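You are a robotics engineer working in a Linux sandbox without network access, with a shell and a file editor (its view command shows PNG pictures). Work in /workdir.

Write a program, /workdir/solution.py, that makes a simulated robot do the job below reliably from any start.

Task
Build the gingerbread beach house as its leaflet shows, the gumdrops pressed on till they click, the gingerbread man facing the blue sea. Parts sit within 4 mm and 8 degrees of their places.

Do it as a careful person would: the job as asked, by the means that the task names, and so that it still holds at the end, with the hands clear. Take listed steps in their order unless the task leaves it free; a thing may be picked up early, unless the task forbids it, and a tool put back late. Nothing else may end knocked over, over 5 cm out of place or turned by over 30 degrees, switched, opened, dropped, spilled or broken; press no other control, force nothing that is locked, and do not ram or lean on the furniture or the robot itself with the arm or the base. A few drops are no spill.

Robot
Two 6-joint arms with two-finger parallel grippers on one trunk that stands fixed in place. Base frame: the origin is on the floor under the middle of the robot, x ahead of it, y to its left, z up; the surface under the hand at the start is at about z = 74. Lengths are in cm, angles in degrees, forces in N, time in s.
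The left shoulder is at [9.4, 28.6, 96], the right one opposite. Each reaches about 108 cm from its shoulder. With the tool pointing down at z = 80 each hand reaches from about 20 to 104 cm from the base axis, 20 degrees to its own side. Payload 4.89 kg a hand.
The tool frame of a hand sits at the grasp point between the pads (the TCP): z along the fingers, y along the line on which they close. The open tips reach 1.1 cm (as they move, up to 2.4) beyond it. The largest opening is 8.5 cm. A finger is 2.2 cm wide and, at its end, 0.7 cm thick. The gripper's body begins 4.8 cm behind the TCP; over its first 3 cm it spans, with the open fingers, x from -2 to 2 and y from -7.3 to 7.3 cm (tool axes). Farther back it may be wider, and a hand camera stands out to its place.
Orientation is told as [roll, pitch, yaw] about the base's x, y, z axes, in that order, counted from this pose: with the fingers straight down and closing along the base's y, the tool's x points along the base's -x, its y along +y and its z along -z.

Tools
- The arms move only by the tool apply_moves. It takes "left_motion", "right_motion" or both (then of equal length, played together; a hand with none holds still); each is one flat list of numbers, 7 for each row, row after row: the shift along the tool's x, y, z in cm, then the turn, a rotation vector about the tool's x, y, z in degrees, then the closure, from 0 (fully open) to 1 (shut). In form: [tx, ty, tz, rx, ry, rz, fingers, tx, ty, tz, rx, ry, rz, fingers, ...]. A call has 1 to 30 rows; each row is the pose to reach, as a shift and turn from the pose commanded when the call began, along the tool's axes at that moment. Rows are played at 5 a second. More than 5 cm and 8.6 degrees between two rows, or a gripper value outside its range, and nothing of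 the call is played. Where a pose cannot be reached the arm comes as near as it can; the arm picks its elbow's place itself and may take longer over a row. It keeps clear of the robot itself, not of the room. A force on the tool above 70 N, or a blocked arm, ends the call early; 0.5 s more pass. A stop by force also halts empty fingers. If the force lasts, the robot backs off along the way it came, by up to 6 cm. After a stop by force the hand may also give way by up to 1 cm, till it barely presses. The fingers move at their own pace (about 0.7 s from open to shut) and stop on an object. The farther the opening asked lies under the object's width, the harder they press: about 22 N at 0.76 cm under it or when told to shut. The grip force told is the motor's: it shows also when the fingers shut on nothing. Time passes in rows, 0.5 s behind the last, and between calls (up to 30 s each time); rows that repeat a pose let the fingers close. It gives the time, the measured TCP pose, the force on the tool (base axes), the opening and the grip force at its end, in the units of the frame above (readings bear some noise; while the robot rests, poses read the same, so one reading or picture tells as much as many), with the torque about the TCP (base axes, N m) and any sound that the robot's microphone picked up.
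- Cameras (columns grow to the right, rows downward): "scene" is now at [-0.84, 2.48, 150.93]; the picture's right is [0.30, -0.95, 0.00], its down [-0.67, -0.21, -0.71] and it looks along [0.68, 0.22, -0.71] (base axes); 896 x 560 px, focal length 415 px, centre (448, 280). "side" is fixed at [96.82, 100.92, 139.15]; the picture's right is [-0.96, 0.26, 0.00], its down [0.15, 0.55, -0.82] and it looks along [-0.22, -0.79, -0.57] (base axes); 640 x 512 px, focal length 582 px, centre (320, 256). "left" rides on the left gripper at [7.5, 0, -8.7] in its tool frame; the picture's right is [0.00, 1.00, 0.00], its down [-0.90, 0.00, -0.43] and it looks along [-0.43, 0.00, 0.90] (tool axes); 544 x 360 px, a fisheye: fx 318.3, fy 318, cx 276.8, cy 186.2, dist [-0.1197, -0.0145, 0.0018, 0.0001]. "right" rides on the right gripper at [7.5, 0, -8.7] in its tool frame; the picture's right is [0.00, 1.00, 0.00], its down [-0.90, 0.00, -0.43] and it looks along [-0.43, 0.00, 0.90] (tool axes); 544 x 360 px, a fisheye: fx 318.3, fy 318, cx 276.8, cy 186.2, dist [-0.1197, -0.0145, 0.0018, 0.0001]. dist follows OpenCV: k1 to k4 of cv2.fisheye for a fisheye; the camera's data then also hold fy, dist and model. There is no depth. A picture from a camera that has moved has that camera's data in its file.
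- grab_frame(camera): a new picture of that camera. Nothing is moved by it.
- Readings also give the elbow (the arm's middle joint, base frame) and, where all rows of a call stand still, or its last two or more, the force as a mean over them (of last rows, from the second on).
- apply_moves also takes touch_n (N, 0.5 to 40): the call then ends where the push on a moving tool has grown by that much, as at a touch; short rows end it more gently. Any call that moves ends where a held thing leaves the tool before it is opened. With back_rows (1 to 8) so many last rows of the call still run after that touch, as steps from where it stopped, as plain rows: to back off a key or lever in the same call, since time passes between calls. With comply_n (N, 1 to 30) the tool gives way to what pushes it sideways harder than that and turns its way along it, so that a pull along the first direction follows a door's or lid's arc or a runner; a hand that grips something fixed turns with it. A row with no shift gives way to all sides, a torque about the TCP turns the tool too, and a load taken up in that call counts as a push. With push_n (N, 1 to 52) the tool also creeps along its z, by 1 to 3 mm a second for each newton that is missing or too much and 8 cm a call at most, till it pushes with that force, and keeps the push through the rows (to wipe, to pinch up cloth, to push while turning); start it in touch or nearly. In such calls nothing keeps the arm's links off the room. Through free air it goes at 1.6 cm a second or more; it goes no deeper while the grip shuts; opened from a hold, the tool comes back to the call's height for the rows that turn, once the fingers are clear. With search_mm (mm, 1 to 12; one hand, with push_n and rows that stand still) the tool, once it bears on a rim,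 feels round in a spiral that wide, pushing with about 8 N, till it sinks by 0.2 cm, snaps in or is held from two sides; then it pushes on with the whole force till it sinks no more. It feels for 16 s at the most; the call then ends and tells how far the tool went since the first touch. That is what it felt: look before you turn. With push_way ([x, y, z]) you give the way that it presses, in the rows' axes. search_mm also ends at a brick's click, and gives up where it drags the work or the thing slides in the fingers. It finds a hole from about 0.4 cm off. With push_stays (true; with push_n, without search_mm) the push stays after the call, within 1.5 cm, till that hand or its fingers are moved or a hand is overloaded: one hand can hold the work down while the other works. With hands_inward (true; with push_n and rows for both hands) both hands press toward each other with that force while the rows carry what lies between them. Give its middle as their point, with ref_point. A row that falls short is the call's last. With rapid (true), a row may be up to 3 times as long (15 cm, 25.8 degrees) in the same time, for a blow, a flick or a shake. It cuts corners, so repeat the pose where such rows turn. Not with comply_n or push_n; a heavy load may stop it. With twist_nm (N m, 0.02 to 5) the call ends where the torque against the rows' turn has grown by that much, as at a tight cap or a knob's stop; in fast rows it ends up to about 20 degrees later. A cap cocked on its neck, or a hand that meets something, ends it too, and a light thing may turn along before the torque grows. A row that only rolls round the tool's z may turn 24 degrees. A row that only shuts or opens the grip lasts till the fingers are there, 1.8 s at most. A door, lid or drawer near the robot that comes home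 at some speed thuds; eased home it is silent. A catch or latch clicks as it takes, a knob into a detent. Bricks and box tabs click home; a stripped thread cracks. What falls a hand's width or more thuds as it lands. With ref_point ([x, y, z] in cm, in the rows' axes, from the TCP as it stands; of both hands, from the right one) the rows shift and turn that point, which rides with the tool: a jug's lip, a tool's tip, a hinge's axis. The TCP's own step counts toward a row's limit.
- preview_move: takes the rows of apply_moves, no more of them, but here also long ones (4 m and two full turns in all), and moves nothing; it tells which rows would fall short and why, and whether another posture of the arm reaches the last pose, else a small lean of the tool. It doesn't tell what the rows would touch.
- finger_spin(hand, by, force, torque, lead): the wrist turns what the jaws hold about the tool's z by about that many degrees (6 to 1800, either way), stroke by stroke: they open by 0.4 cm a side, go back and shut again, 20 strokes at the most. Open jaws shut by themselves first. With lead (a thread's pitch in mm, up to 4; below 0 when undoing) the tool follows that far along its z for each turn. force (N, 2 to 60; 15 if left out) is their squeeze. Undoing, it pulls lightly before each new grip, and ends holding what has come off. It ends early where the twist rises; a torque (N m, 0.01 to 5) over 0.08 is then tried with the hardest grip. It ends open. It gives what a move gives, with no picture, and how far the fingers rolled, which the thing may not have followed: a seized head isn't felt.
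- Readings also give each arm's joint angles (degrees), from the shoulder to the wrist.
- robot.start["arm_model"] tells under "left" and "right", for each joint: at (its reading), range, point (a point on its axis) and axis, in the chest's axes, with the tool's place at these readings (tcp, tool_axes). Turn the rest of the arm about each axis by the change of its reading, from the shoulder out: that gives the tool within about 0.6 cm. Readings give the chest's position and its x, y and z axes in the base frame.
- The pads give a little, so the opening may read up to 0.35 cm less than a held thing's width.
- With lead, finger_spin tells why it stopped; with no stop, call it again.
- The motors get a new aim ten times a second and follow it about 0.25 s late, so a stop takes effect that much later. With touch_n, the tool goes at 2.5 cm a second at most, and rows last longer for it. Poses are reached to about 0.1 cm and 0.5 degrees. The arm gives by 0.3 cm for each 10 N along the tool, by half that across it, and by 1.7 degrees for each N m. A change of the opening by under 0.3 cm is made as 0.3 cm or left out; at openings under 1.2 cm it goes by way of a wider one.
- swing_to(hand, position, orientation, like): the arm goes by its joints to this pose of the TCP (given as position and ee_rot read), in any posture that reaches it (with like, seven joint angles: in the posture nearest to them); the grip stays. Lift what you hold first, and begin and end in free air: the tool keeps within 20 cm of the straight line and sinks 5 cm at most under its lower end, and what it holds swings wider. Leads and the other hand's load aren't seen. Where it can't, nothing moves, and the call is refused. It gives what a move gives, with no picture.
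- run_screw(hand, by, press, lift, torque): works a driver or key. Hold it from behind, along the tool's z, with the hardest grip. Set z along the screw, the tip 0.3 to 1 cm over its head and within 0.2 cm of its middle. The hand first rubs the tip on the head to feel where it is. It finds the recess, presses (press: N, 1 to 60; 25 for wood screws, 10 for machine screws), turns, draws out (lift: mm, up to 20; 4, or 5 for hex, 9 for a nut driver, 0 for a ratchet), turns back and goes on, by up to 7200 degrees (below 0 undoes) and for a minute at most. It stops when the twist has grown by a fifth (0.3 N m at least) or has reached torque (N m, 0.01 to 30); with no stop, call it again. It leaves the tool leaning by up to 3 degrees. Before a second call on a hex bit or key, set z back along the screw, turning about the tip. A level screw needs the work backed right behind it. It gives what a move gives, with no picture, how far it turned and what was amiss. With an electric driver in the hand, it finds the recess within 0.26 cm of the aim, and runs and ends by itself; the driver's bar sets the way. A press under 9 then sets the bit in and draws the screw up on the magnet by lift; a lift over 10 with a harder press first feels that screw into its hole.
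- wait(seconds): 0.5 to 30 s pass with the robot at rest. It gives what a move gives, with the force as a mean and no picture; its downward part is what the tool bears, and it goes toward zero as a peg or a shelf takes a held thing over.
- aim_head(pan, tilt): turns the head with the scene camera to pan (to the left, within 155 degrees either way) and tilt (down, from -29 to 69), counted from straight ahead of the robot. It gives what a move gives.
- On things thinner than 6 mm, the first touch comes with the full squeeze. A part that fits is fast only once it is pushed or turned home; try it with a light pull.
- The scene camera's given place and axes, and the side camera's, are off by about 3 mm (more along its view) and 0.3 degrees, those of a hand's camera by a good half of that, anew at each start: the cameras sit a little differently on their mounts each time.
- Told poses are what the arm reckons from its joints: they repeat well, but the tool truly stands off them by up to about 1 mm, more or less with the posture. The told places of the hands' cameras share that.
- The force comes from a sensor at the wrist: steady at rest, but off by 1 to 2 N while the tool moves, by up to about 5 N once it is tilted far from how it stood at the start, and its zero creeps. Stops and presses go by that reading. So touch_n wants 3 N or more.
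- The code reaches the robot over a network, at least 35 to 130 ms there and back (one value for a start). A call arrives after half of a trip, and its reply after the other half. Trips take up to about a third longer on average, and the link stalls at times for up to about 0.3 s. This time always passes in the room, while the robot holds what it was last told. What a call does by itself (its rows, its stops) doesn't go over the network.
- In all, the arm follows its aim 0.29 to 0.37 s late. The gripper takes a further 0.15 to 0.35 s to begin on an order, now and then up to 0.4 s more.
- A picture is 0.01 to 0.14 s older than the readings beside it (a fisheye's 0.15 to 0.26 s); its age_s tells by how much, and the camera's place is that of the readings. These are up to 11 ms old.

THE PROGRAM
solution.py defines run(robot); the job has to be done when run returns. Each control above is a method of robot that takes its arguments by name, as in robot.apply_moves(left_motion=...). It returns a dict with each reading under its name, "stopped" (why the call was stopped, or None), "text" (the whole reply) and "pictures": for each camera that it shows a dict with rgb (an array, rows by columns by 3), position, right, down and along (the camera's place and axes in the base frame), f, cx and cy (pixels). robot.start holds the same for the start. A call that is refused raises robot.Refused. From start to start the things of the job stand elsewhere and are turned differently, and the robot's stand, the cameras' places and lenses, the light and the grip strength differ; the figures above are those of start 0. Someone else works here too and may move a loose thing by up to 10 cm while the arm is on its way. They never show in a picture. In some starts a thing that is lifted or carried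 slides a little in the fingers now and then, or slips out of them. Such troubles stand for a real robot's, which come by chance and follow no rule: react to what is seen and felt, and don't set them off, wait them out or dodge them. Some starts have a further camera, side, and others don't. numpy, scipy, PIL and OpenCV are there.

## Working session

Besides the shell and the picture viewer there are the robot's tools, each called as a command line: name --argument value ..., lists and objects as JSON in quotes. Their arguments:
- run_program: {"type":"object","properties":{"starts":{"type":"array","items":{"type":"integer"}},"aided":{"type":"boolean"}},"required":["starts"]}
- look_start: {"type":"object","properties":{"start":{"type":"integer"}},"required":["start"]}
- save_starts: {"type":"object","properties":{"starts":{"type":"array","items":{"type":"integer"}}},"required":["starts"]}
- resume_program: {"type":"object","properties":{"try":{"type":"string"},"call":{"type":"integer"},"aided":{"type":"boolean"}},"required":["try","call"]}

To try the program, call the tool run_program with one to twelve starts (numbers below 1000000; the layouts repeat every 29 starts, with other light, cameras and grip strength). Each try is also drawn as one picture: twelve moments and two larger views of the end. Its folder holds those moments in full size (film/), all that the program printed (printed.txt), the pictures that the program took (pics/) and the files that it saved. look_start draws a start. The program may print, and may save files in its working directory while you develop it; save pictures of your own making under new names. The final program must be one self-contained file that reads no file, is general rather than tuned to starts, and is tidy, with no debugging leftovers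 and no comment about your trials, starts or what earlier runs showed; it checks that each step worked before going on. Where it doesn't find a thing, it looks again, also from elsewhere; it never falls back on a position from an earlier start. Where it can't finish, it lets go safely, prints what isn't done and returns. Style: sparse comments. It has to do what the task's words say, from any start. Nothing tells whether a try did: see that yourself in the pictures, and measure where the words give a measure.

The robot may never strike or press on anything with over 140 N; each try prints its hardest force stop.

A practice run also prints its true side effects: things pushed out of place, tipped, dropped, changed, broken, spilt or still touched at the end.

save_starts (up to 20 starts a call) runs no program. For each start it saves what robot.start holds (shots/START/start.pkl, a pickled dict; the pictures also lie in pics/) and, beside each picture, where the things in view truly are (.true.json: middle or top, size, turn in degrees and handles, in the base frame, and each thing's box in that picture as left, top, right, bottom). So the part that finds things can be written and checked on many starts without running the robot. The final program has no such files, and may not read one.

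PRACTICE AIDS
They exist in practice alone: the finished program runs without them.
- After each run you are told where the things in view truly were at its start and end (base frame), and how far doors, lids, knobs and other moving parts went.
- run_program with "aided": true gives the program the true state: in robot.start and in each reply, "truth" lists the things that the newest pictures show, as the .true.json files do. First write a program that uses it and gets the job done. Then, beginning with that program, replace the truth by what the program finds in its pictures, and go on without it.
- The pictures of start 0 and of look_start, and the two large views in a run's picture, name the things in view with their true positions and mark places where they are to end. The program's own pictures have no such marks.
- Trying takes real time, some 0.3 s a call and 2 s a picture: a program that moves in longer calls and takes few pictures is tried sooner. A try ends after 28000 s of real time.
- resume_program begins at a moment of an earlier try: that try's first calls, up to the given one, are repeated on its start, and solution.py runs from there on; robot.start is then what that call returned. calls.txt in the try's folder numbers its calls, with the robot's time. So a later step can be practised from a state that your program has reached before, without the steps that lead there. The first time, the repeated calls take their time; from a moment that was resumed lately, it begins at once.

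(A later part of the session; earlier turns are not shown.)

```bash
cd /workdir && cat src/40_plan.py; cat exp/ends.py; ls; ls tries | tail -12
```

```text
# ---------------------------------------------------------------- choosing grasps

TILTS = (0, 8, -8, 14, -14, 20, -20, 26, -26, 32, -32, 38, -38, 44, -44, 50, -50, 56, -56)
SPARE, BACK = 1.2, 3.5
COMFORT = np.array([0.2, 0.7, 0.9, 0.9, 1.2, 1.2, 1.5, 1.5, 1.8])
PAD = np.array(list(itertools.product(np.linspace(-1.1, 1.1, 12), np.linspace(0, 3.7, 38))))


def backed(pose, by):
    return shifted(pose, -by * pose[:3, 2])


def height_along(pose, width, cloud):
    """How far the points near the fingertips reach up along the fingers."""
    tips = apply(pose, (0, 0, tip_depth(width)))
    return ((tips - cloud) @ pose[:3, 2])[np.linalg.norm(cloud - tips, axis=1) < 4].max(initial=0)


def grasp_pose(band, width, yaw, tilt):
    """The tool pose, over a part's origin, whose pads cover the band of heights evenly."""
    sin, cos = np.sin(np.radians(tilt)), np.cos(np.radians(tilt))
    tip = band[0] + 1.1 * abs(sin)
    ahead, heights = PAD[:, 0] * cos - PAD[:, 1] * sin, tip + PAD[:, 0] * sin + PAD[:, 1] * cos
    return frame(yaw=yaw) @ tool((-ahead[heights < band[1]].mean(), 0, tip), 0, tilt) @ frame((0, 0, -tip_depth(width)))


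class Grasp:
    """A tool pose in a part's frame, the part's width there, the fingers' opening for it and its drawback."""

    def __init__(self, pose, width, spare=SPARE, drawback=0.0, rough=False):
        self.pose, self.width, self.opening, self.rough = pose, width, width + spare, rough
        self.drawback = drawback + 3 * (SPARE - spare)


def grasps(kind, pose, snug=False):
    """All grasps from which a part can be stood upright; snug ones are off centre, shallow or barely open."""
    if pose[2, 2] > 0.6 or kind.wing:
        widths = {yaw: kind.widths[None] for yaw in np.arange(0, 360, 7.5 if snug else 15)} if None in kind.widths else kind.widths
        low, high = kind.band
        shifts = [(0, 0), (-0.5, 0), (0.5, 0)] + [(0, 1.0)] * (high - low > 2)
        variants = list(itertools.product(shifts, (SPARE, 0.65))) if snug else [((0, 0), SPARE)]
        return [Grasp(frame(yaw=yaw) @ frame((ahead, 0, 0)) @ grasp_pose((low + up, high), width, 0, tilt), width, spare,
                      3 * abs(ahead) + 5 * up)
                for yaw, width in widths.items() for tilt in TILTS + (4, -4, 11, -11, 17, -17) * snug
                for (ahead, up), spare in variants if not (ahead or up) or abs(tilt) < 35]
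    if not kind.flank or pose[2, 2] < -0.6:
        return []
    width, underside = kind.widths[None], frame(yaw=underside_of(kind, pose))
    return [Grasp(underside @ tool((kind.girth - 0.1, 0, kind.flank), 0, tilt) @ frame((1.1, 0, -tip_depth(width)), turn),
                  width, spare)
            for tilt in ((61, 65) if kind.top < 3 else (40, 46, 52, 58)) for turn in (0, 180) for spare in (SPARE, 0.65)]


def underside_of(kind, pose):
    """The direction, about a lying part's z axis, in which its underside faces."""
    angle = np.degrees(np.arctan2(-pose[2, 1], -pose[2, 0]))
    return 90 * np.sign(angle) if kind.symmetry else angle


def lying_grasps(kind, pose):
    """Grasps of a part that has fallen over; a round one that is upside down is taken so as to lay it on its side."""
    if pose[2, 2] < -0.6 and kind.flank:
        width = kind.widths[None]
        return [Grasp(frame((0, 0, 0.7), roll=180) @ tool((0, 0, 0), yaw, tilt) @ frame((0, 0, -tip_depth(width))), width)
                for yaw in range(0, 360, 15) for tilt in (42, -42, 48, -48)]
    if abs(pose[2, 2]) > 0.6:
        return []
    lying, band = frame(yaw=underside_of(kind, pose), pitch=-90), (max(0.1 - kind.girth, -0.5), 0.3)
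    return [Grasp(lying @ frame((z, x, 0)) @ grasp_pose(band, width, yaw + turn, tilt), width, spare, rank / 2)
            for rank, (x, z, yaw, width) in enumerate(kind.spans) for turn in (0, 180)
            for tilt in (TILTS[:7] if kind.flank else [0]) for spare in (SPARE, 0.65)]


def rough_grasps(kind, pose):
    """Grasps from above across whatever a part offers as it rests; they hold well enough to carry it into the open."""
    cloud = apply(pose, np.concatenate([solid.surface(0.2) for solid in kind.solids]))
    lowest, options = cloud[:, 2].min() + 0.12, {}
    for yaw in range(0, 180, 10):
        axes = frame(cloud.mean(0) * [1, 1, 0], yaw)
        local = apply(inverse(axes), cloud)
        for x, depth in itertools.product(np.arange(local[:, 0].min(), local[:, 0].max() + 0.3, 0.5), (1.1, 2.0)):
            lane = local[abs(local[:, 0] - x) < 1.5]
            tip = max(lane[:, 2].max() - depth, lowest)
            padded = lane[(abs(lane[:, 0] - x) < 0.8) & (lane[:, 2] > tip + 0.25)]
            if not len(padded):
                continue
            near, far = padded[:, 1].min(), padded[:, 1].max()
            first, second = (padded[abs(padded[:, 1] - y) < 0.06] for y in (near, far))
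            askew = cKDTree(first[:, ::2]).query(second[:, ::2])[0].min() / max(far - near, 0.1)
            wedge = np.ptp(lane[lane[:, 2] > tip - 0.1, 1]) - (far - near)
            if 0.45 < far - near < FULL_OPENING - 0.7 and askew < 0.8 and wedge < 0.3:
                at, band = axes @ frame((x, (near + far) / 2, 0)), (tip, min(padded[:, 2].max(), tip + 1.5))
                bite = min(first[:, 2].max(), second[:, 2].max()) - tip
                options[yaw, x, tip] = at, band, far - near, bite, abs(x) + 8 * askew + 6 * wedge
    return [Grasp(inverse(pose) @ at @ grasp_pose(band, width, turn, tilt), width, spare,
                  drawback + 10 * max(0.5 - bite + abs(tilt) / 100, 0), True)
            for at, band, width, bite, drawback in options.values() for turn in (0, 180) for tilt in (0, 14, -14, 26, -26)
            for spare in (SPARE, 0.65) if width + spare < FULL_OPENING]


def corner_grasps():
    """Grasps of the deck's handle from any side; they hold well enough to drag it."""
    corners = DECK.solids[1].rings[0]
    return [Grasp(grasp_pose(DECK.band, width, yaw, tilt), width)
            for yaw in range(0, 360, 10) for width in [np.ptp(apply(frame(yaw=-yaw), corners)[:, 1])] for tilt in TILTS]


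def turns(kind):
    count = kind.symmetry or 24
    return [frame(yaw=360 * i / count) for i in range(count)]


class Site:
    """Rates tool poses near some spots: reach, lean, and room on the way down.

    things and clutter are points to keep clear of; floor gives the ground's height under and
    round points; snags are tool poses, each with a radius, at which a grasp has failed before.
    """

    def __init__(self, things, clutter, floor, snags, spots, rise):
        cloud = np.concatenate([things, clutter])
        self.cloud = cloud[cKDTree(spots).query(cloud)[0] < 24]
        self.things, self.floor, self.snags, self.rise, self.costs = things[::4], floor, snags, rise, {}
        self.ground = floor(things, 0).max()

    def cost(self, pose, opening):
        key = (np.round(pose, 2) + 0.0).tobytes(), opening
        if key not in self.costs:
            self.costs[key] = self.rate(pose, opening)
        return self.costs[key]

    def rate(self, pose, opening):
        top = shifted(pose, self.rise * UP)
        snags = sum(np.linalg.norm(snag[:3, 3] - pose[:3, 3]) < radius and abs(snag[:3, 1] @ pose[:3, 1]) > 0.95
                    for snag, radius in self.snags)
        if not all(map(reachable, (pose, top, backed(pose, BACK)))) or pose[2, 2] > -0.4 or snags > 1:
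            return np.inf
        tips = fingertips(pose, opening)
        if (tips[:, 2] < self.floor(tips, 0.1) - 0.05).any():
            return np.inf
        rooms = np.full(len(COMFORT), 2.0)
        rooms[-1] = min(height_over(pose, opening, self.ground)[1] - 0.5, wrist_room(pose, self.things, self.ground + 4))
        hover = backed(top, BACK)
        for passed in (pose, backed(pose, 2.5), backed(pose, 5), top, backed(top, BACK / 2), hover, shifted(hover, 3 * UP)):
            rooms = np.minimum(rooms, clearances(passed, opening, self.cloud))
            if rooms.min() <= 0.1:
                return np.inf
        stretch, _, roll = posture(top)
        tightness = (np.maximum(1 - rooms / COMFORT, 0) ** 2).max()
        low_camera = max(-pose[2, 0] - 0.45, 0)
        doubts = snags + int((tips[:, 2] < self.floor(tips, 0.5) - 0.05).any())
        return ((leaning(pose) / 30) ** 2 + 4 * low_camera + 8 * tightness + 6 * doubts
                + max(stretch - 78, 0) / 3 + abs(roll) / 200)


def best_grasp(options, own, pose, places, here, there):
    """The cheapest (cost, grasp, place) that works both where the part is and where it goes."""
    rated = [(here.cost(pose @ grasp.pose, grasp.opening) + grasp.drawback, grasp) for grasp in options]
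    best = (np.inf, None, None)
    for cost, grasp in sorted(rated, key=lambda entry: entry[0]):
        if cost >= best[0]:
            break
        if clearances(grasp.pose, grasp.opening, own).min() > 0.08:
            for place in places:
                total = cost + there.cost(place @ grasp.pose, grasp.opening)
                if total < best[0]:
                    best = (total, grasp, place)
    return best


import sys,re,glob,numpy as np
NOM={'stilt':[(a,b,78.3) for a in(-5.7,5.7) for b in(-4.5,4.5)],'deck':[(0,0,80.8)],'gable':[(0,2.8,84.25),(0,-2.8,84.25)],'wall':[(3.2,0,83.15),(-3.2,0,83.15)],'roof':[(3.13,0,88.0),(-3.13,0,88.0)],'candy':[(0,0,89.5)],'trunk':[(-12.6*-1,2.6,82)],'top':[(12.6,2.6,88.25)],'surfboard':[(9.6,-6.8,79.05)],'man':[(13.4,-4.4,78.65)]}
for r in sys.argv[1:]:
    out=[];n=0;rows=[]
    for l in open(r+'/log.txt'):
        m=re.match(r'END (.*) (\[.*\]) (\S+) (\S+)',l)
        if m: rows.append((m[1].split()[-1],np.array(eval(m[2])),float(m[3]),float(m[4])))
    sh=np.array([-4.95,-4.95,0])*(int(r.split('start')[1])%29==6)
    for k,p,y,t in rows:
        d=min((p-sh-q for q in NOM[k]),key=np.linalg.norm);n+=1
        sym={'top':60,'man':360,'stilt':1,'trunk':1}.get(k,180);y0={'wall':135,'top':135,'man':-135}.get(k,45);dy=(y-y0+sym/2)%sym-sym/2
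        dt=0 if k=='candy' else t-35*(k=='roof')
        if np.linalg.norm(d)>.19 or abs(dy)>3.5 or abs(dt)>2.5: out.append(f"{k}{np.round(d,2).tolist()}y{dy:.0f}t{dt:.0f}".replace(' ',''))
    print(r[5:],n,' '.join(out[:7]))
__pycache__
a.txt
b.txt
build.py
c004.npy
common.py
exp
lib0.py
log.txt
o.png
o1.png
pics
runs
runs_sv.txt
shots
sol.py
sol_old.py
solution.py
src
src_v1
src_v2
src_v3
src_v4
src_v5
src_v6
src_v7
start0
vls: cannot access 'tries': No such file or directory
```

```bash
cd /workdir && cat src/50_task.py
```

```text
# ---------------------------------------------------------------- the workshop: finding and moving things


class Part:
    """A part where it was last seen; below floor it is hidden, and it comes free when lifted by sunk."""

    def __init__(self, kind, pose, share, floor):
        self.kind, self.pose, self.share, self.floor = kind, pose, share, floor
        self.sunk = max(floor - self.cloud()[:, 2].min(), 0)
        self.home, self.step, self.place, self.lost = None, None, None, False

    def cloud(self):
        return apply(self.pose, self.kind.cloud)

    def middle(self):
        return apply(self.pose, self.kind.middle)


class Workshop:
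    """Knows where things are and moves the hand among them."""

    def __init__(self, robot):
        self.robot = robot
        self.hand, self.helper = Hand(robot, "left"), Hand(robot, "right")
        self.mount = inverse(self.hand.pose) @ View(robot.start["pictures"]["left"]).told
        self.fix, self.balance = np.eye(4), 1.0
        self.ground = 74.9
        self.board = self.mat = self.table = self.held = self.passed = self.in_hand = self.grasp = None
        self.snags, self.misfits, self.first_scan, self.rescan, self.stale = [], Counter(), [], [], False
        self.parts, self.fixed, self.clutter = [], [np.zeros((1, 3))], np.zeros((0, 3))

    def things(self, but=None):
        helper = [hand_cloud(self.helper.pose, self.helper.width)] if self.passed else []
        return np.concatenate(self.fixed + helper + [self.others(but)])

    def others(self, but):
        return np.concatenate([np.zeros((1, 3))] + [part.cloud() for part in self.parts if part is not but and not part.lost])

    def unblocked(self, views, part):
        target, others = part.cloud(), self.others(part)
        return [view.unblocked(target, others) for view in views]

    def floor(self, points, margin):
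        return self.ground - MAT * (outside_by(self.mat, points) > margin)

    def site(self, but, spots, rise):
        return Site(self.things(but), self.clutter, self.floor, self.snags, np.array(spots), rise)

    # ---- moving

    def room_check(self):
        """A test of whether the hand and its load have room at a pose."""
        things, opening = self.things(self.held), max(self.hand.opening, self.hand.width)
        cloud = np.concatenate([things, self.clutter])
        tree = cKDTree(cloud)
        load = apply(self.in_hand, self.held.kind.cloud[::3]) if self.held else np.zeros((0, 3))

        def clear(pose):
            carried = apply(pose, load)
            return (min(height_over(pose, opening, self.ground)) > 1.0 and clearances(pose, opening, cloud).min() > 1.0
                    and wrist_room(pose, things[::4], self.ground + 4) > 0 and (carried[:, 2] > self.ground + 1.5).all()
                    and np.isinf(tree.query(carried, distance_upper_bound=1.5)[0]).all())

        return clear

    def go(self, poses, **options):
        """Follows the poses; any stop is a setback."""
        done = self.hand.follow(poses, **options)
        self.check_hold()
        if not done:
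            raise Setback("the hand was stopped on its way")

    def check_hold(self):
        if self.held and not self.hand.holds():
            part, self.held = self.held, None
            part.pose, part.lost = self.hand.pose @ self.in_hand, True
            raise Setback(f"the {part.kind.name} left the fingers")

    def travel(self, goal):
        """Goes up, across and down, no higher than the things on the way call for."""
        start, clear = self.hand.pose, self.room_check()
        for lift in np.arange(0, 27, 1.5):
            level = min(start[2, 3], goal[2, 3]) + lift
            first, last = (within_reach(shifted(pose, max(level - pose[2, 3], 0) * UP)) for pose in (start, goal))
            if all(clear(within_reach(pose)) for pose in between(first, last, 1.5)):
                break
        rise = between(start, first, 3) if difference(start, first)[0] > 0.01 else []
        self.go(rise + [within_reach(pose) for pose in between(first, last, 4)] + between(last, goal, 2.5) + [goal])

    # ---- looking

    def snap(self):
        view = View(self.robot.grab_frame(camera="left")["pictures"]["left"], self.balance)
        view.pose = view.told @ self.fix
        view.hide_fingers(view.told @ inverse(self.mount), self.hand.width)
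        return view

    def look_from(self, pose):
        clear = self.room_check()
        for _ in range(20):
            pose = within_reach(pose)
            if clear(pose):
                break
            pose = shifted(pose, UP)
        self.travel(pose)
        return self.snap()

    def look_at(self, point, yaw, distance, tilt=0):
        """Takes a picture with the camera aimed at the point."""
        for more in range(0, 22, 3):
            pose = tool((0, 0, 0), yaw, tilt + more * np.sign(np.cos(np.radians(yaw))))
            pose = shifted(pose, point - apply(pose @ self.mount, (0, 0, distance)))
            if reachable(pose, 0.5):
                break
        return self.look_from(pose)

    def beside(self, pose):
        """A pose some way to the side, for a second view of what lies under this one."""
        clear = self.room_check()
        sides = [shifted(pose @ frame((0, y, 0)), 2 * UP) for y in (-8, 8)]
        return min(sides, key=lambda side: (not reachable(side), not clear(side), difference(side, self.hand.pose)[0]))

    def spot_board(self, slices):
        slices.free[outside_by(self.mat, slices.points) > 0] = 0
        matches = slices.find(BOARD, frame((0, 0, self.ground + BOARD.stand)))
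        if not matches:
            raise Trouble("the board is not in sight")
        return matches[0][1]

    def glance(self):
        """Finds the mat and the board roughly, with the head's camera."""
        view = View(self.robot.grab_frame(camera="scene")["pictures"]["scene"])
        balance_on_mat([view])
        slices = Slices([view], frame((75, 20, 0)), 100, 120, 0.5)
        self.mat = slices.mat(self.ground)
        return self.spot_board(slices)

    def find_board(self):
        """Finds the board and calibrates the hand's camera on it; gives the views taken."""
        self.helper.move(tool(RIGHT_ASIDE, 0))
        self.travel(tool(ASIDE, 0))
        board = self.glance()
        for _ in range(3):
            aimed = board
            views = [self.look_at(apply(aimed, (3.6, -0.8, 0)), yaw, distance, tilt) for yaw, distance, tilt in (
                (100, 24, 0), (55, 23, -10), (5, 23, 0), (-45, 22, -15), (-45, 27, 15), (-100, 23, 0), (-150, 24, -10))]
            self.balance *= balance_on_mat(views)
            board = self.spot_board(Slices(views, aimed, 64, 64))
            self.balance *= balance_on_sand(views, board)
            board = refine(BOARD.openings, board, views, freedom(1.5, (0, 0, 5)), 1.2)[0]
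            board, fix, share = calibrate(board, views)
            log('board', board[:3, 3], heading(board), fix[:3, 3], share, difference(aimed, board))
            if share > 0.8 and difference(aimed, board)[0] < 5:
                self.board, self.fix, self.ground = board, fix, board[2, 3] - BOARD.stand
                self.fixed = [apply(board, BOARD.cloud)]
                return views
        raise Trouble("the board was not found")

    def mat_frame(self):
        """The mat's middle, with x along its length, and its length and width."""
        sides = np.roll(self.mat, -1, 0) - self.mat
        lengths = np.linalg.norm(sides, axis=1)
        long = sides[lengths.argmax()]
        centre = frame((*self.mat.mean(0), self.ground), np.degrees(np.arctan2(long[1], long[0])))
        return centre @ frame(yaw=180 * (centre[0, 1] < 0)), lengths.max(), lengths.min()

    def over_mat(self, views, margin, cell=0.25):
        centre, length, width = self.mat_frame()
        return Slices(views, centre, length + 2 * margin, width + 2 * margin, cell)

    def scan_mat(self):
        """Looks the whole mat over from three directions."""
        centre, length, width = self.mat_frame()
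        spots = [(0.4, 0.25, 0), (0.35, -0.3, 0), (0.1, -0.1, 0), (-0.25, -0.25, 0)]
        spots += [(x, y, 90) for y, order in ((0.25, 1), (-0.25, -1)) for x in np.linspace(0.4, -0.4, 5)[::order]]
        spots += [(0.42, -0.25, 180), (0.3, 0.25, 180), (0.05, -0.3, 180), (-0.3, -0.35, 180), (-0.35, -0.05, 180), (-0.3, 0.2, 180)]
        return [self.look_at(apply(centre, (x * length, y * width, 0)), (heading(centre) + turn + 180) % 360 - 180, 29)
                for x, y, turn in spots]

    def credible(self, part):
        """Whether a fitted part rests on something and is not inside a known thing."""
        cloud = part.cloud()
        gaps = cKDTree(self.others(None) if part.floor else self.things()).query(cloud)[0]
        least, most = ((cloud[:, 2] - self.floor(cloud, margin)).min() for margin in (0.5, -0.5))
        rests = part.floor or (most > -0.6 and min(least, gaps.min()) < 0.45)
        if self.table is not None and self.table.query(part.middle()[:2])[0] > 1.5 + part.kind.size / 5:
            return False
        downward = np.argsort(-cloud[:, 2])
        skyline = downward[np.unique(np.round(cloud[downward, :2] / 0.6), axis=0, return_index=True)[1]]
        return rests and np.mean(gaps[skyline[cloud[skyline, 2] > np.median(cloud[:, 2])]] < 0.35) < 0.15

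    def is_new(self, part):
        """Whether a fitted part is more than a pattern that the first scan showed there already."""
        then, now = (refine(part.kind.shapes, part.pose, nearest_views(views, part.middle(), 7), freedom(0.1, 1), 0.25,
                            frame(part.middle()), part.floor, telling=0.7)[1] for views in (self.first_scan, self.rescan))
        log('new?', then, now, unkit(part.middle()))
        return not self.rescan or then < max(0.25, 0.7 * now)

    def sightings(self, kind, views, matches, count, least=0.5):
        """The likeliest parts of a kind, not known yet, among matches (score, pose, floor; None for any attitude)."""
        rated = []
        for score, pose, floor in matches:
            near = self.unblocked(nearest_views(views, apply(pose, kind.middle), 7), Part(kind, pose, 0, 0.0))
            fits = [Part(kind, *fit, floor or 0.0) for fit in settle(kind, pose, near, floor)] if len(near) >= 2 else []
            rated += [(score * part.share ** 4, part) for part in fits if self.credible(part)][:1]
        log('sightings', kind.name, [(round(float(m), 2), round(float(p.share), 2), round(np.degrees(np.arccos(p.pose[2, 2].clip(-1, 1))))) for m, p in sorted(rated, key=lambda e: -e[0])[:4]])
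        found = []
        for merit, part in sorted(rated, key=lambda entry: -entry[0]):
            known = [other for other in self.parts + found if other.kind is kind and not other.lost]
            apart = all(np.linalg.norm(other.middle() - part.middle()) > 1.2 + kind.girth for other in known)
            if len(found) < count and part.share > least and apart and self.is_new(part):
                found.append(part)
        for part in found:
            if kind is MAN:
                part.pose = face_forward(part.pose, nearest_views(views, part.middle(), 14))
            elif kind is RIDGE:
                part.pose = part.pose @ frame(roll=np.degrees(np.arctan2(-part.pose[2, 1], part.pose[2, 2])))
            part.home = part.pose if part.floor else None
        return found

    def as_packed(self, kind):
        return frame((0, 0, self.ground + kind.stand)), 0.0 if kind.holder is None else self.ground + min(HOLDER + 0.15, kind.top + 0.4)

    def survey(self, views):
        """Finds the parts of the kit and what stands round the mat."""
        scan = self.scan_mat()
        slices = self.over_mat(views + scan, 7)
        self.mat = slices.mat(self.ground)
        slices.free[outside_by(self.mat, slices.points) > 6] = 0
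        slices.exclude(self.fixed[0])
        for kind in (DECK, ROOF, PALM, GABLE, WALL, SURFBOARD, TRUNK, MAN, STILT, RIDGE, RED_DROP, GREEN_DROP):
            count = sum(step.kind is kind for step in STEPS)
            for part in self.sightings(kind, slices.views, slices.matches(kind, [self.as_packed(kind)], count), count):
                log('found', kind.name, part.share, unkit(part.pose[:3, 3]), heading(part.pose), np.degrees(np.arccos(part.pose[2, 2].clip(-1, 1))))
                self.parts.append(part)
                slices.exclude(part.cloud())
                if part.home is not None:
                    self.fixed.append(apply(part.home, kind.holder))
        self.first_scan = [view.without(self.others(None), 0.4) for view in scan]
        self.map_clutter(self.over_mat(slices.views, 20, 1.0))

    def map_clutter(self, slices):
        """Whatever is not bare table beside and behind the mat counts as tall."""
        for part in self.parts:
            slices.exclude(part.cloud(), 2.0)
        behind = apply(inverse(slices.centre), slices.points)[..., 1] > 3 - self.mat_frame()[2] / 2
        taken = (slices.cut("sand", self.ground - MAT) < 0.45) & (outside_by(self.mat, slices.points) > 1)
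        self.table = cKDTree(slices.points[ndimage.binary_opening(~taken), :2])
        depth = ndimage.distance_transform_edt(ndimage.binary_opening(taken & behind & (slices.free > 0), iterations=2))
        self.clutter = np.concatenate([
            slices.points[(depth >= ring) & (depth < ring + 1.2)] * [1, 1, 0] + (self.ground + height) * UP
            for height in range(0, 33, 2) for ring in [max(1, (height - 6) / 2.5)]])

    def look_alikes(self, kind, scan):
        """Points of the known things that show in a kind's colour."""
        clouds = [apply(self.board, SEA.surface(0.4))] + self.fixed[1:] + [part.cloud() for part in self.parts if not part.lost]
        return np.concatenate([np.zeros((1, 3))] + [cloud for cloud in clouds if 0.6 < sum(
            pick(view.map(kind.tint), view.project(cloud)).mean() for view in nearest_views(scan, cloud.mean(0), 4))])

    def resting(self, kind):
        """A kind's rests on each level that it may have come down on, and the one in its holder."""
        levels = [self.ground - MAT, self.ground, self.board[2, 3], self.board[2, 3] + FLOOR]
        return [(shifted(rest, level * UP), None if kind.size > 2 else 0.0) for rest in kind.rests() for level in levels] + [self.as_packed(kind)]

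    def level_of(self, step):
        """The height under which a step's part is hidden in its place."""
        return self.board[2, 3] + FLOOR * (step.base is DECK) - 0.01

    def open_steps(self):
        return [step for step in STEPS if not any(part.step is step for part in self.parts)]

    def hunches(self, kind):
        """Matches for a lost part that has come down in its holder, or in or on its place."""
        matches = [(0.3, part.home, self.as_packed(kind)[1]) for part in self.parts if part.kind is kind and part.home is not None]
        for step in [step for step in self.open_steps() if step.kind is kind][:1]:
            place = self.board @ step.place
            matches += [(0.3, place, self.level_of(step)), (0.3, shifted(place, step.rim * UP), 0.0)]
        return matches

    def examine(self, kind, spot, views, masked):
        """The part, if any, that the views show round a spot, resting in any way; masked are the views without known things."""
        side, tree = 1.6 * kind.size + 7, cKDTree(self.things())
        slices = Slices(masked, frame(spot), side, side, 0.2 if kind.size < 9 else 0.3)
        slices.free[np.linalg.norm((slices.points - spot)[..., :2], axis=2) > 2 + kind.size / 3] = 0
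        matches = slices.matches(kind, self.resting(kind), 1)
        matches += [match for match in self.hunches(kind) if np.linalg.norm(apply(match[1], kind.middle) - spot) < 3]
        if kind.size > 2:
            heights = np.arange(round(self.ground - 1.6, 1), spot[2] + 0.7 * kind.size + 2, slices.cell)
            blocked = lambda points: (points[..., 2] < self.floor(points, 0) - 0.2) | (tree.query(points, distance_upper_bound=0.3)[0] < 1)
            matches += [(*match, None) for match in slices.fill(kind, heights, blocked, 10)]
        return self.sightings(kind, views, matches, 1, 0.36)

    def likely_spots(self, kind, scan, alike):
        """Where the scan shows a kind's colour that neither the look-alikes nor the first scan explain."""
        masked = [view.without(alike, 0.45) for view in scan]
        for view, before in zip(masked, self.first_scan):
            view.before = before if self.rescan else None
        slices = self.over_mat(masked, 14, 0.3)
        slices.free[self.table.query(slices.points[..., :2])[0] > 1.5] = 0
        matches = slices.matches(kind, self.resting(kind), 3) + self.hunches(kind)
        rated = [(part.share, part.middle()) for part in self.sightings(kind, scan, matches, 2, 0.3)]
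        for spot in slices.blobs(kind, self.ground, 5):
            if max(rated, key=lambda entry: entry[0], default=[0])[0] < 0.65:
                rated += [(part.share, part.middle()) for part in self.examine(kind, spot, scan, nearest_views(masked, spot, 9))] or [(0, spot)]
        return [spot for _, spot in sorted(rated, key=lambda entry: -entry[0])]

    def search(self, kind, scan, part=None):
        """Looks for a missing part all over the table, closely at the likeliest spots; one that is found replaces the lost one."""
        alike, found, tried = self.look_alikes(kind, scan), [], []
        self.rescan = scan if part else []
        for spot in self.likely_spots(kind, scan, alike):
            if all(fit.share < 0.55 for fit in found) and all(np.linalg.norm(spot - other) > 2.5 for other in tried):
                tried.append(spot)
                views = [self.look_at(spot, yaw, 23, tilt) for yaw, tilt in ((-150, 10), (-100, 20), (-50, 0), (0, 20), (50, 10), (100, 20))]
                views += nearest_views(scan, spot, 3)
                found += self.examine(kind, spot, views, [view.without(alike, 0.35) for view in views])
        for best in sorted(found, key=lambda fit: fit.share)[-1:]:
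            if part:
                self.parts.remove(part)
                best.home = part.home
                if np.linalg.norm(best.middle() - part.middle()) < 0.3:
                    best.share = min(best.share, part.share) / 2
            log('refound', kind.name, best.share, unkit(best.middle()), heading(best.pose), np.degrees(np.arccos(best.pose[2, 2].clip(-1, 1))))
            self.parts.append(best)

    def spares(self, kind):
        return [self.passed] if self.passed else [part for part in self.parts if part.kind is kind and not part.step and not part.lost]

    def take_stock(self, wanted=None):
        """Looks the table over again and searches for the parts that are not where they were, and for one wanted but never seen."""
        self.hand.opening, self.stale = FULL_OPENING, False
        log('SCAN', self.robot.pics)
        scan = [self.look_from(view.told @ inverse(self.mount)) for view in self.first_scan]
        loose = [part for part in self.parts if part.lost or not (part.step or part is self.passed)]
        for part in sorted(loose, key=lambda part: not part.lost):
            if not part.lost:
                views = self.unblocked(nearest_views(scan, part.middle(), 7), part)
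                share = refine(part.kind.shapes, part.pose, views, freedom(0.2, 2), 0.4, frame(part.middle()), part.floor)[1]
                log('stock', part.kind.name, share, part.share)
                part.lost = share < 0.55 * part.share
            if part.lost:
                self.search(part.kind, scan, part)
        if sum(part.kind is wanted for part in self.parts) < sum(step.kind is wanted for step in STEPS):
            self.search(wanted, scan)
```

```bash
cd /workdir && cat src/60_build.py
```

```text
# ---------------------------------------------------------------- building

PECKS = [(0, 0), (0.13, 0), (-0.13, 0), (0.07, 0.12), (-0.07, -0.12), (-0.07, 0.12), (0.07, -0.12), (0.26, 0), (-0.26, 0),
         (0.2, 0.13), (-0.2, -0.13), (-0.2, 0.13), (0.2, -0.13), (0, 0.24), (0, -0.24), (0.4, 0), (-0.4, 0)]


class Builder(Workshop):
    """Carries the leaflet's steps out."""

    def base_of(self, step):
        return next((part for part in self.parts if part.kind is step.base and part.step), None)

    def frame_of(self, step):
        """The board's frame as the part that carries this step tells it."""
        base = self.base_of(step)
        if base is None:
            return self.board
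        if base.kind is DECK:
            told = base.pose @ inverse(base.step.place)
            return frame((*told[:2, 3], self.board[2, 3]), heading(self.board) + (heading(told) - heading(self.board) + 90) % 180 - 90)
        top = (0, 0, base.kind.top)
        return shifted(self.board, (apply(base.pose, top) - apply(self.board @ base.step.place, top)) * [1, 1, 0])

    # ---- planning

    def plan(self, part, places, rim, extra=()):
        """The best (cost, grasp, place) for taking a part to one of the places."""
        here = self.site(part, [part.middle()], part.sunk + 0.5)
        there = self.site(part, [place[:3, 3] for place in places], rim + 1.2)
        for snug in (False, True):
            best = best_grasp([*grasps(part.kind, part.pose, snug), *extra], part.kind.cloud, part.pose, places, here, there)
            if best[0] < 6:
                break
        return best

    def free_places(self, part, pose, share=1.0):
        """Roomy places on the mat, within easy reach, for a part that is turned from pose by a share of the way to rest."""
        kind, rest = part.kind, part.kind.eased(pose, share)
        tree = cKDTree(self.things(part)[:, :2])
        outline = kind.cloud[::len(kind.cloud) // 60 + 1]
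        grid = itertools.product(*(np.arange(lo, hi, 2.5) for lo, hi in zip(self.mat.min(0), self.mat.max(0))))
        rated = []
        for spot in (spot for spot in grid if outside_by(self.mat, np.array(spot)) < -2):
            for yaw in range(0, 360, 30):
                place = frame((*spot, self.ground), yaw) @ rest
                points = apply(place, outline)
                room = min(tree.query(points[:, :2])[0].min(), 2 - outside_by(self.mat, points).max(), max(4.0, 0.7 * kind.top))
                far = np.linalg.norm(place[:2, 3] - SHOULDER[:2])
                if room > 0.8:
                    rated.append((max(far - 80, 0) / 8 + np.linalg.norm(place[:2, 3] - pose[:2, 3]) / 25 - room, place))
        places = [place for _, place in sorted(rated, key=lambda entry: entry[0])[:200]]
        if kind.flank and places:
            site = self.site(part, [place[:3, 3] for place in places], 0.5)
            places.sort(key=lambda place: all(site.cost(place @ grasp.pose, grasp.opening) > 4 for grasp in grasps(kind, place)))
        return [place @ turn for place in places[:10] for turn in turns(kind)] if pose[2, 2] < -0.6 else places[:36]

    # ---- handling

    def look_again(self, part, hover):
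        """Goes to hover over a part, measures it closely and checks that it is still there."""
        kind = part.kind
        first = self.look_from(self.beside(hover))
        self.travel(hover)
        views = self.unblocked([first, self.snap()], part)
        level = leaning(part.pose) < 2
        pose, share = refine(kind.shapes, part.pose, views, freedom((0.3, 0.3, 0.1), (0.2, 0.2, 2) if level else 3),
                             0.35, frame(part.middle()), part.floor)
        log('relook', share, agreement(kind, pose, views[-1], part.floor), part.share, pose[:3, 3] - part.pose[:3, 3], rotation_vector(pose @ inverse(part.pose)))
        if min(share, agreement(kind, pose, views[-1], part.floor)) < 0.68 * part.share:
            part.lost = True
            raise Setback(f"the {kind.name} is not where it was")
        if share > 0.45:
            part.pose = pose

    def reach_for(self, part, grasp):
        """Brings the open fingers round a part."""
        hand, kind = self.hand, part.kind
        over = height_along(part.pose @ grasp.pose, grasp.width, part.cloud())
        hand.opening = max(grasp.opening, 3.5)
        self.look_again(part, within_reach(backed(part.pose @ grasp.pose, over + 3)))
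        goal, hand.opening = part.pose @ grasp.pose, grasp.opening
        self.go(between(hand.pose, backed(goal, over + 0.8), 1.5) + [backed(goal, over + 0.8)])
        hand.follow([backed(goal, by) for by in np.arange(over + 0.3, 0, -0.5)] + [goal] * 2, touch_n=5)
        log('at grasp', (goal - hand.pose)[:3, 3])
        self.grasp = grasp
        if difference(hand.pose, goal)[0] > 0.35:
            part.lost = True
            self.snags.append((goal, 0.4))
            raise Setback(f"the fingers did not get round the {kind.name}")

    def fetch(self, part, grasp):
        """Grips a part and lifts it clear."""
        hand, kind = self.hand, part.kind
        self.reach_for(part, grasp)
        hand.grip(max(grasp.width - kind.squeeze, 0))
        missed = not (hand.holds() and abs(hand.width - grasp.width + 0.08) < 0.3) or hand.stopped
        if missed or grasp.rough:
            self.snags.append((hand.pose, 1.6 if grasp.rough else 0.4))
        if missed:
            part.lost = True
            raise Setback(f"the fingers missed the {kind.name}")
        self.held, self.in_hand = part, inverse(hand.pose) @ part.pose
        self.in_hand[1, 3] = inverse(grasp.pose)[1, 3]
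        log.watch = kind.name
        self.dismiss_helper()
        top = shifted(hand.pose, (part.sunk + 0.5) * UP)
        part.floor, part.sunk, clear = 0.0, 0.0, within_reach(backed(top, BACK))
        self.go(between(hand.pose, top, 0.6) + between(top, clear, 1.5))

    def hand_over(self, slanted):
        """Passes the held cookie to the right hand, which then holds it upright for a new grip."""
        part, helper = self.held, self.helper
        x, z, tilt = part.kind.wing
        wing = tool((x, 0, z), 0, tilt) @ frame((0, 0, -tip_depth(0.6)))
        self.travel(slanted @ inverse(self.in_hand))
        helper.opening, self.passed = 2.4, part
        helper.move(backed(MEETING @ SLANT @ wing, 9), rest=1)
        if helper.move(MEETING @ SLANT @ wing, step=0.6, rest=2, touch_n=5):
            helper.grip(0.15)
        if not helper.holds():
            self.dismiss_helper()
            raise Setback(f"the right hand missed the {part.kind.name}")
        self.release(slanted, 0.0, 0.0)
        self.go(between(self.hand.pose, backed(self.hand.pose, 14), 3))
        helper.move(MEETING @ wing, rest=1)
        part.pose, part.share = helper.pose @ inverse(MEETING @ SLANT @ wing) @ slanted, 0.3
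        if not helper.holds():
            part.lost = True
            self.dismiss_helper()
            raise Setback(f"the {part.kind.name} left the right hand")

    def dismiss_helper(self):
        if self.passed:
            self.helper.grip(2.4)
            self.helper.move(backed(self.helper.pose, 9), step=1.5)
            self.helper.move(tool(RIGHT_ASIDE, 0))
            self.passed = None

    def hover_over(self, place, rim):
        """Carries the held part over its place; a flat one is measured anew in the fingers."""
        kind = self.held.kind
        self.travel(within_reach(backed(shifted(place @ inverse(self.in_hand), (rim + 1.2) * UP), BACK)))
        view = self.snap()
        if kind.girth > 2:
            carried = view.told @ inverse(self.mount)
            pose, share = refine(kind.shapes, carried @ self.in_hand, [view], freedom((0.3, 0.08, 0.3), (0.7, 3, 0.7)),
                                 0.6, carried @ frame((0, 0, 2)), squash=0.03)
            slid, turned = difference(carried @ self.in_hand, pose)
            log('in hand', share, (inverse(carried) @ pose - self.in_hand)[:3, 3], rotation_vector(inverse(carried) @ pose @ inverse(self.in_hand)))
            if share > 0.6 and (slid > 0.25 or turned > 2):
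                self.in_hand = inverse(carried) @ pose
        return view

    def turn_true(self, place):
        """Turns the held part on its pin by as much as it has twisted in the fingers."""
        pose, share = refine(self.held.kind.shapes, place, [self.snap()], freedom(0.1, (1, 1, 8)), 0.7)
        error = rotation_vector(inverse(pose) @ place)[2]
        log('twisted', share, error)
        if share > 0.45 and abs(error) > 3.5:
            self.go(between(self.hand.pose, place @ frame(yaw=error) @ inverse(place) @ self.hand.pose, 1.0))

    def lower(self, place, rim):
        """Feels the held part down into its place; gives how far short it stopped, or None on the rim."""
        hand, kind = self.hand, self.held.kind
        seat = place @ inverse(self.in_hand)
        ahead = unit(np.cross(seat[:3, 1], UP))
        entered, slid = min(rim, 2.4) - 0.45, 0.0

        def short():
            self.check_hold()
            return hand.pose[2, 3] - seat[2, 3] - slid

        def sink(along, across, start, end=-0.4):
            offset, raised = along * ahead + across * np.cross(UP, ahead), shifted(hand.pose, (start - short()) * UP)
            rise = between(hand.pose, raised, 0.4) + [raised] if start > short() else []
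            heights = np.linspace(start + slid, end, max(int((start + slid - end) / 0.2), 0) + 2)
            hand.follow(rise + [shifted(seat, offset + height * UP) for height in heights], touch_n=4)
            log('short', (along, across), short(), (hand.pose - seat)[:2, 3])

        def coax():
            if short() > min(entered, 0.3):
                hand.push_down(6, rows=10, comply_n=1.5)
                log('short', 'pushed', short(), (hand.pose - seat)[:2, 3])

        arrived = hand.follow(between(hand.pose, shifted(seat, (rim + 1.2) * UP), 0.5), touch_n=6)
        sink(0, 0, short() + (-0.2 if arrived else 0.6), rim + 0.3)
        if not hand.stopped:
            sink(0, 0, short(), 0.0 if kind is RIDGE and not rim else -0.4)
        if short() > rim + 2.2:
            return None
        # The grip narrows the deck, so that it may drop over its pins only when let go.
        if not rim or kind is DECK:
            return short()
        coax()
        if short() > entered and kind is not WALL:
            # The face beside the hole tells how far the part has slid down in the fingers.
            sink(0, 0.5, short() + rim + 0.4)
            slid = max(short() - rim, 0)
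            self.in_hand = inverse(shifted(seat, slid * UP)) @ place
        deepest = np.inf
        for along, across in PECKS:
            if short() > entered:
                sink(along, across, max(short(), rim) + 0.4)
                if short() < deepest - 0.12:
                    coax()
                deepest = min(deepest, short())
        return short() if short() <= entered else None

    def let_go(self, part):
        hand = self.hand
        clear = backed(hand.pose, height_along(hand.pose, hand.width, part.cloud()) + 3)
        hand.grip(self.grasp.opening)
        self.go([within_reach(pose) for pose in between(hand.pose, clear, 1.2) + [clear] * 2])

    def release(self, place, floor, sunk):
        part, self.held = self.held, None
        part.pose, part.floor, part.sunk = place, floor, sunk
        log.watch = None
        self.let_go(part)

    def put_aside(self):
        """Puts the held part back in its holder or down on the mat."""
        part = self.held
        pose = self.hand.pose @ self.in_hand
        for places, rim in (([] if part.home is None else [part.home @ turn for turn in turns(part.kind)], HOLDER),
                            (self.free_places(part, pose), 0), (self.free_places(part, pose, 0.5), 0)):
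            if places:
                site = self.site(part, [place[:3, 3] for place in places], rim + 1.2)
                cost, place = min(((site.cost(place @ inverse(self.in_hand), self.grasp.opening), place) for place in places),
                                  key=lambda entry: entry[0])
                if cost < np.inf and self.set_down(place, rim):
                    return
        raise Trouble(f"there is no place to put the {part.kind.name} down")

    def set_down(self, place, rim):
        self.hover_over(place, rim)
        if self.lower(place, rim) is None:
            self.go(between(self.hand.pose, within_reach(shifted(self.hand.pose, 2 * UP)), 0.5))
            return False
        self.release(place, self.as_packed(self.held.kind)[1] if rim else 0.0, rim)
        self.stale = True
        return True

    def press(self, part, high, forces):
        """Presses on a part's top with the shut fingers, harder till it clicks; gives how high it then stands."""
        hand = self.hand
        top, rise = apply(part.pose, (0, 0, part.kind.top)), max(high, 0.5) + 1.2
        site = self.site(part, [top], rise)
        poses = [tool(top, yaw, tilt) @ frame((0, 0, -tip_depth(0))) for yaw in range(-180, 180, 15) for tilt in TILTS[:7]]
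        goal = min(poses, key=lambda pose: site.cost(pose, 0.0) + np.linalg.norm(tool_angles(pose) - tool_angles(hand.pose)) / 90)
        hand.opening = 0.0
        self.travel(shifted(goal, rise * UP))
        touched = not hand.move(shifted(goal, -0.5 * UP), step=0.25, rest=1, touch_n=4)
        for force in forces:
            if touched and "snap" not in hand.heard:
                hand.push_down(force)
        high = hand.pose[2, 3] - goal[2, 3]
        log('pressed', high, hand.heard)
        self.go([within_reach(shifted(hand.pose, up * UP)) for up in (0.5, 1.2, 2.5)])
        hand.opening = 3.5
        self.go([within_reach(shifted(hand.pose, 1.5 * UP))] * 4)
        return high

    def drag(self, deck):
        """Draws the deck nearer, where no square grip reaches its handle; tells whether it could."""
        hand, site = self.hand, self.site(deck, [deck.middle()], 0.5)
        inward = np.degrees(np.arctan2(*(SHOULDER - deck.middle())[1::-1]))
        tree, cloud = cKDTree(self.things(deck)[:, :2]), deck.cloud()[::5]
        shifts = [frame(yaw=inward + turn)[:3, 0] * length for length in (4.5, 3) for turn in (0, 15, -15, 30, -30, 45, -45)]
        for shift in (shift for shift in shifts if tree.query((cloud + shift)[:, :2])[0].min() > 1.5):
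            cost, grasp, place = best_grasp(corner_grasps(), DECK.cloud, deck.pose, [shifted(deck.pose, shift)], site, site)
            if grasp is not None:
                log('\nSTEP drag', cost, tool_angles(deck.pose @ grasp.pose), grasp.width, shift)
                self.reach_for(deck, grasp)
                for opening in np.arange(grasp.width - 0.3, 1.1, -0.32):
                    if hand.squeeze < 5:
                        hand.grip(opening)
                hand.move(shifted(hand.pose, shift), step=0.4, rest=1, touch_n=8)
                deck.pose, deck.lost, self.stale = place, True, True
                self.let_go(deck)
                return True
        return False

    def sits(self, part, place, views, least):
        """Fits a part where it was left; tells whether the views show it in its place."""
        kind, centre, views = part.kind, frame(part.middle()), self.unblocked(views, part)
        pose, part.share = refine(kind.shapes, part.pose, views, freedom(0.4, (3, 3, 3 if kind.symmetry else 0)), 0.5, centre, part.floor)
        held_still = refine(kind.shapes, place, views, freedom(0.03, 0.4), 0.2, centre, part.floor)[1]
        off = apply(pose, kind.middle) - apply(place, kind.middle)
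        log('placed', part.share, off @ self.board[:3, :3], rotation_vector(pose @ inverse(place)) @ self.board[:3, :3], held_still)
        slack = 0.42 if kind in (DECK, GABLE, WALL) else min(0.28 + 0.05 * self.misfits[kind], 0.42)
        fits = np.hypot(*off[:2]) < slack and abs(off[2]) < 0.42 and difference(place, pose)[1] < 6 and part.share > least
        if not fits and held_still > max(0.82 * part.share, least - 0.03):
            pose, fits = place, True
        if part.share > 0.6:
            part.pose = pose
        return fits

    def inspect(self, part, place, views):
        """Checks that a part sits in its place, from more sides where the views leave doubt."""
        if self.sits(part, place, views, 0.58):
            return
        yaw = tool_angles(self.hand.pose)[0]
        views = views + [self.look_at(part.middle(), (yaw + turn + 180) % 360 - 180, 22) for turn in (70, -70)]
        if self.sits(part, place, views, 0.45):
            return
        part.lost = part.share <= 0.6
        if part.lost:
            self.take_stock()
        if not part.lost or part not in self.parts:
            self.misfits[part.kind] += 1
            raise Setback(f"the {part.kind.name} does not sit in its place")
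        part.lost = False
        print(f"The {part.kind.name} cannot be made out in its place, nor anywhere else.")

    # ---- the steps

    def choose(self, step):
        """The free part that is easiest to bring to the step's place, with its plan."""
        if self.stale or not self.spares(step.kind):
            self.take_stock(step.kind)
        if not self.spares(step.kind):
            raise Trouble(f"the {step.kind.name} is nowhere to be seen")
        places = [shifted(self.frame_of(step) @ step.place, step.drop * UP) @ turn for turn in turns(step.kind)]
        return min(((part, self.plan(part, places, step.rim)) for part in self.spares(step.kind)), key=lambda entry: entry[1][0])

    def ways_to_rearrange(self, part):
        """Yields (places, rim, further grasps), the best way first."""
        kind, lying = part.kind, lying_grasps(part.kind, part.pose)
        if part.home is not None and difference(part.home, part.pose)[0] > 1:
            yield [part.home @ turn for turn in turns(kind) + [frame(yaw=180)]], HOLDER, []
        if kind.wing and abs(part.pose[2, 1]) > 0.7 and kind is self.open_steps()[0].kind:
            yield [MEETING @ SLANT @ frame(yaw=yaw) for yaw in (0, 180)], 0, lying
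        if not kind.wing:
            yield self.free_places(part, part.pose), 0, lying
        if not part.floor and part is not self.passed:
            rough = rough_grasps(kind, part.pose)
            for share in (1.0, 0.5, 0.0):
                yield self.free_places(part, part.pose, share), 0, rough

    def rearrange(self, part):
        """Brings a part to where it is easier to take; tells whether a grasp for that was found."""
        for places, rim, extra in self.ways_to_rearrange(part):
            _, grasp, place = self.plan(part, places, rim, extra) if places else (0, None, None)
            if grasp is not None:
                log('\nSTEP rearrange', part.kind.name, unkit(part.middle()), unkit(place[:3, 3]), tool_angles(part.pose @ grasp.pose), tool_angles(place @ grasp.pose), grasp.drawback, grasp.width, len(extra))
                self.fetch(part, grasp)
                if difference(place, MEETING)[0] < 1:
                    self.hand_over(place)
                elif not self.set_down(place, rim):
                    raise Setback(f"the {part.kind.name} could not be put down")
                return True
        return False

    def make_room(self, part):
        """Sets a neighbour aside that keeps the hand from a part; tells whether there was one."""
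        options = grasps(part.kind, part.pose, True) + lying_grasps(part.kind, part.pose) + rough_grasps(part.kind, part.pose)
        loose = [other for other in self.parts if not (other.step or other.lost or other is part)]
        for other in sorted(loose, key=lambda other: np.linalg.norm(other.middle() - part.middle()))[:4]:
            other.lost = True
            site = self.site(part, [part.middle()], part.sunk + 0.5)
            other.lost = False
            if any(site.cost(part.pose @ grasp.pose, grasp.opening) < np.inf for grasp in options) and self.rearrange(other):
                return True
        return False

    def attempt(self, step):
        """Tries a step once; tells whether it is done."""
        kind = step.kind
        for ridge in (part for part in self.parts if part.kind is RIDGE and kind is ROOF and not part.lost):
            if ridge.pose[2, 3] > self.ground + APEX:
                ridge.step = None
                if self.rearrange(ridge):
                    return False
        part, (cost, grasp, place) = self.choose(step)
        if grasp is None and not self.passed:
            self.stale = True
            part, (cost, grasp, place) = self.choose(step)
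        if cost > 9 and kind is DECK and part.pose[2, 3] < self.ground + 0.5 and self.drag(part):
            return False
        if grasp is None:
            spares = self.spares(kind)
            if any(map(self.rearrange, spares)) or any(map(self.make_room, spares)):
                return False
            raise Trouble(f"the {kind.name} cannot be gripped where it lies")
        log('\nSTEP', kind.name, cost, unkit(part.pose[:3, 3]), tool_angles(part.pose @ grasp.pose), tool_angles(place @ grasp.pose), grasp.drawback)
        self.fetch(part, grasp)
        self.hand.heard = ""
        view = self.hover_over(place, step.rim)
        if step.base is BOARD:
            board, share = refine(BOARD.openings, self.board, [view], freedom((0.05, 0.05, 0), (0, 0, 0.1)), 0.25, frame(place[:3, 3]))
            log('board again', share, (board @ inverse(self.board) @ place - place)[:3, 3])
            if share > 0.4:
                place = board @ inverse(self.board) @ place
        short = self.lower(place, step.rim)
        if short is None:
            raise Setback(f"the {kind.name} did not go into its place")
        if kind is PALM:
            self.turn_true(place)
        elif kind is SURFBOARD:
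            # Let go just over the slot's floor, it settles upright and cannot jam askew.
            self.go([shifted(self.hand.pose, 0.3 * UP)] * 2)
        place, short = shifted(place, -step.drop * UP), short + step.drop
        self.release(place, self.level_of(step), step.rim)
        if kind in (RED_DROP, GREEN_DROP):
            short = self.press(part, short, (12, 18, 26, 36, 48))
        elif step.rim and short > 0.3:
            short = self.press(part, short, (6,))
        if step.rim and short > 0.4:
            part.pose = shifted(place, short * UP)
        if "snap" not in self.hand.heard or kind not in (RED_DROP, GREEN_DROP):
            self.inspect(part, place, [self.snap(), self.look_from(self.beside(self.hand.pose))])
        part.step, part.place = step, place
        return True

    def recover(self):
        """Frees the hand after a setback."""
        hand = self.hand
        if self.held:
            hand.move(within_reach(shifted(hand.pose, 2 * UP)), step=0.5, touch_n=8)
            self.check_hold()
            self.put_aside()
        else:
            hand.grip(max(hand.opening, hand.width + SPARE))
            hand.move(within_reach(backed(hand.pose, 4)), step=1.0)
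        if self.passed:
            self.helper.grip(0.15)
            self.passed.lost = not self.helper.holds()
            if self.passed.lost:
                self.dismiss_helper()

    def carry_out(self, step):
        upset = False
        for _ in range(14):
            try:
                if upset:
                    self.recover()
                upset = False
                if self.attempt(step):
                    return
            except Setback as why:
                print(f"Trying again: {why}.")
                log('SETBACK', why)
                upset = self.stale = True
        raise Trouble(f"the {step.kind.name} would not go into its place")

    def review(self):
        """Looks the finished work over; a loose part that has left its place counts as not done."""
        self.hand.opening = FULL_OPENING
        views = [self.look_at(apply(self.board, spot), yaw, 27, tilt) for spot, yaw, tilt in (
            ((11, -2, 6), 60, 0), ((11, -2, 6), -20, 10), ((5, 0, 9), -45, 0), ((0, 0, 11), -45, -10), ((0, 0, 11), -120, 0))]
        for part in list(self.parts):
            if part.step and part.kind in (ROOF, RIDGE, TRUNK, PALM, MAN, SURFBOARD):
                log('review', part.kind.name)
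                try:
                    self.inspect(part, part.place, views)
                except Setback as why:
                    print(f"Trying again: {why}.")
                    log('SETBACK', why)
                    part.step = None

    def build(self):
        self.survey(self.find_board())
        for _ in range(3):
            if self.open_steps():
                while self.open_steps():
                    self.carry_out(self.open_steps()[0])
                self.review()

    def withdraw(self):
        """Puts down what the hand still holds and takes it away from the work."""
        hand, mishaps = self.hand, (Setback, Trouble, self.robot.Refused)
        with suppress(*mishaps):
            self.recover()
        with suppress(*mishaps):
            if self.held:
                hand.move(shifted(hand.pose, (self.ground - hand.pose[2, 3]) * UP), step=0.4, touch_n=4)
                self.release(hand.pose @ self.in_hand, 0.0, 0.0)
        with suppress(*mishaps):
            self.travel(tool(ASIDE, 0))
        with suppress(*mishaps):
            if self.passed:
                self.helper.move(tool(MEETING[:3, 3], 0))
                self.helper.move(tool((*MEETING[:2, 3], self.ground), 0), step=0.5, touch_n=4)
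                self.dismiss_helper()


def run(robot):
    builder = Builder(robot)
    try:
        builder.build()
    except (Setback, Trouble, robot.Refused) as why:
        print(f"Stopped: {why}.")
        log('TROUBLE', why)
    builder.withdraw()
    undone = [step.kind.name for step in builder.open_steps()]
    print(f"Not done: {', '.join(undone)}." if undone else "The beach house is built.")
```

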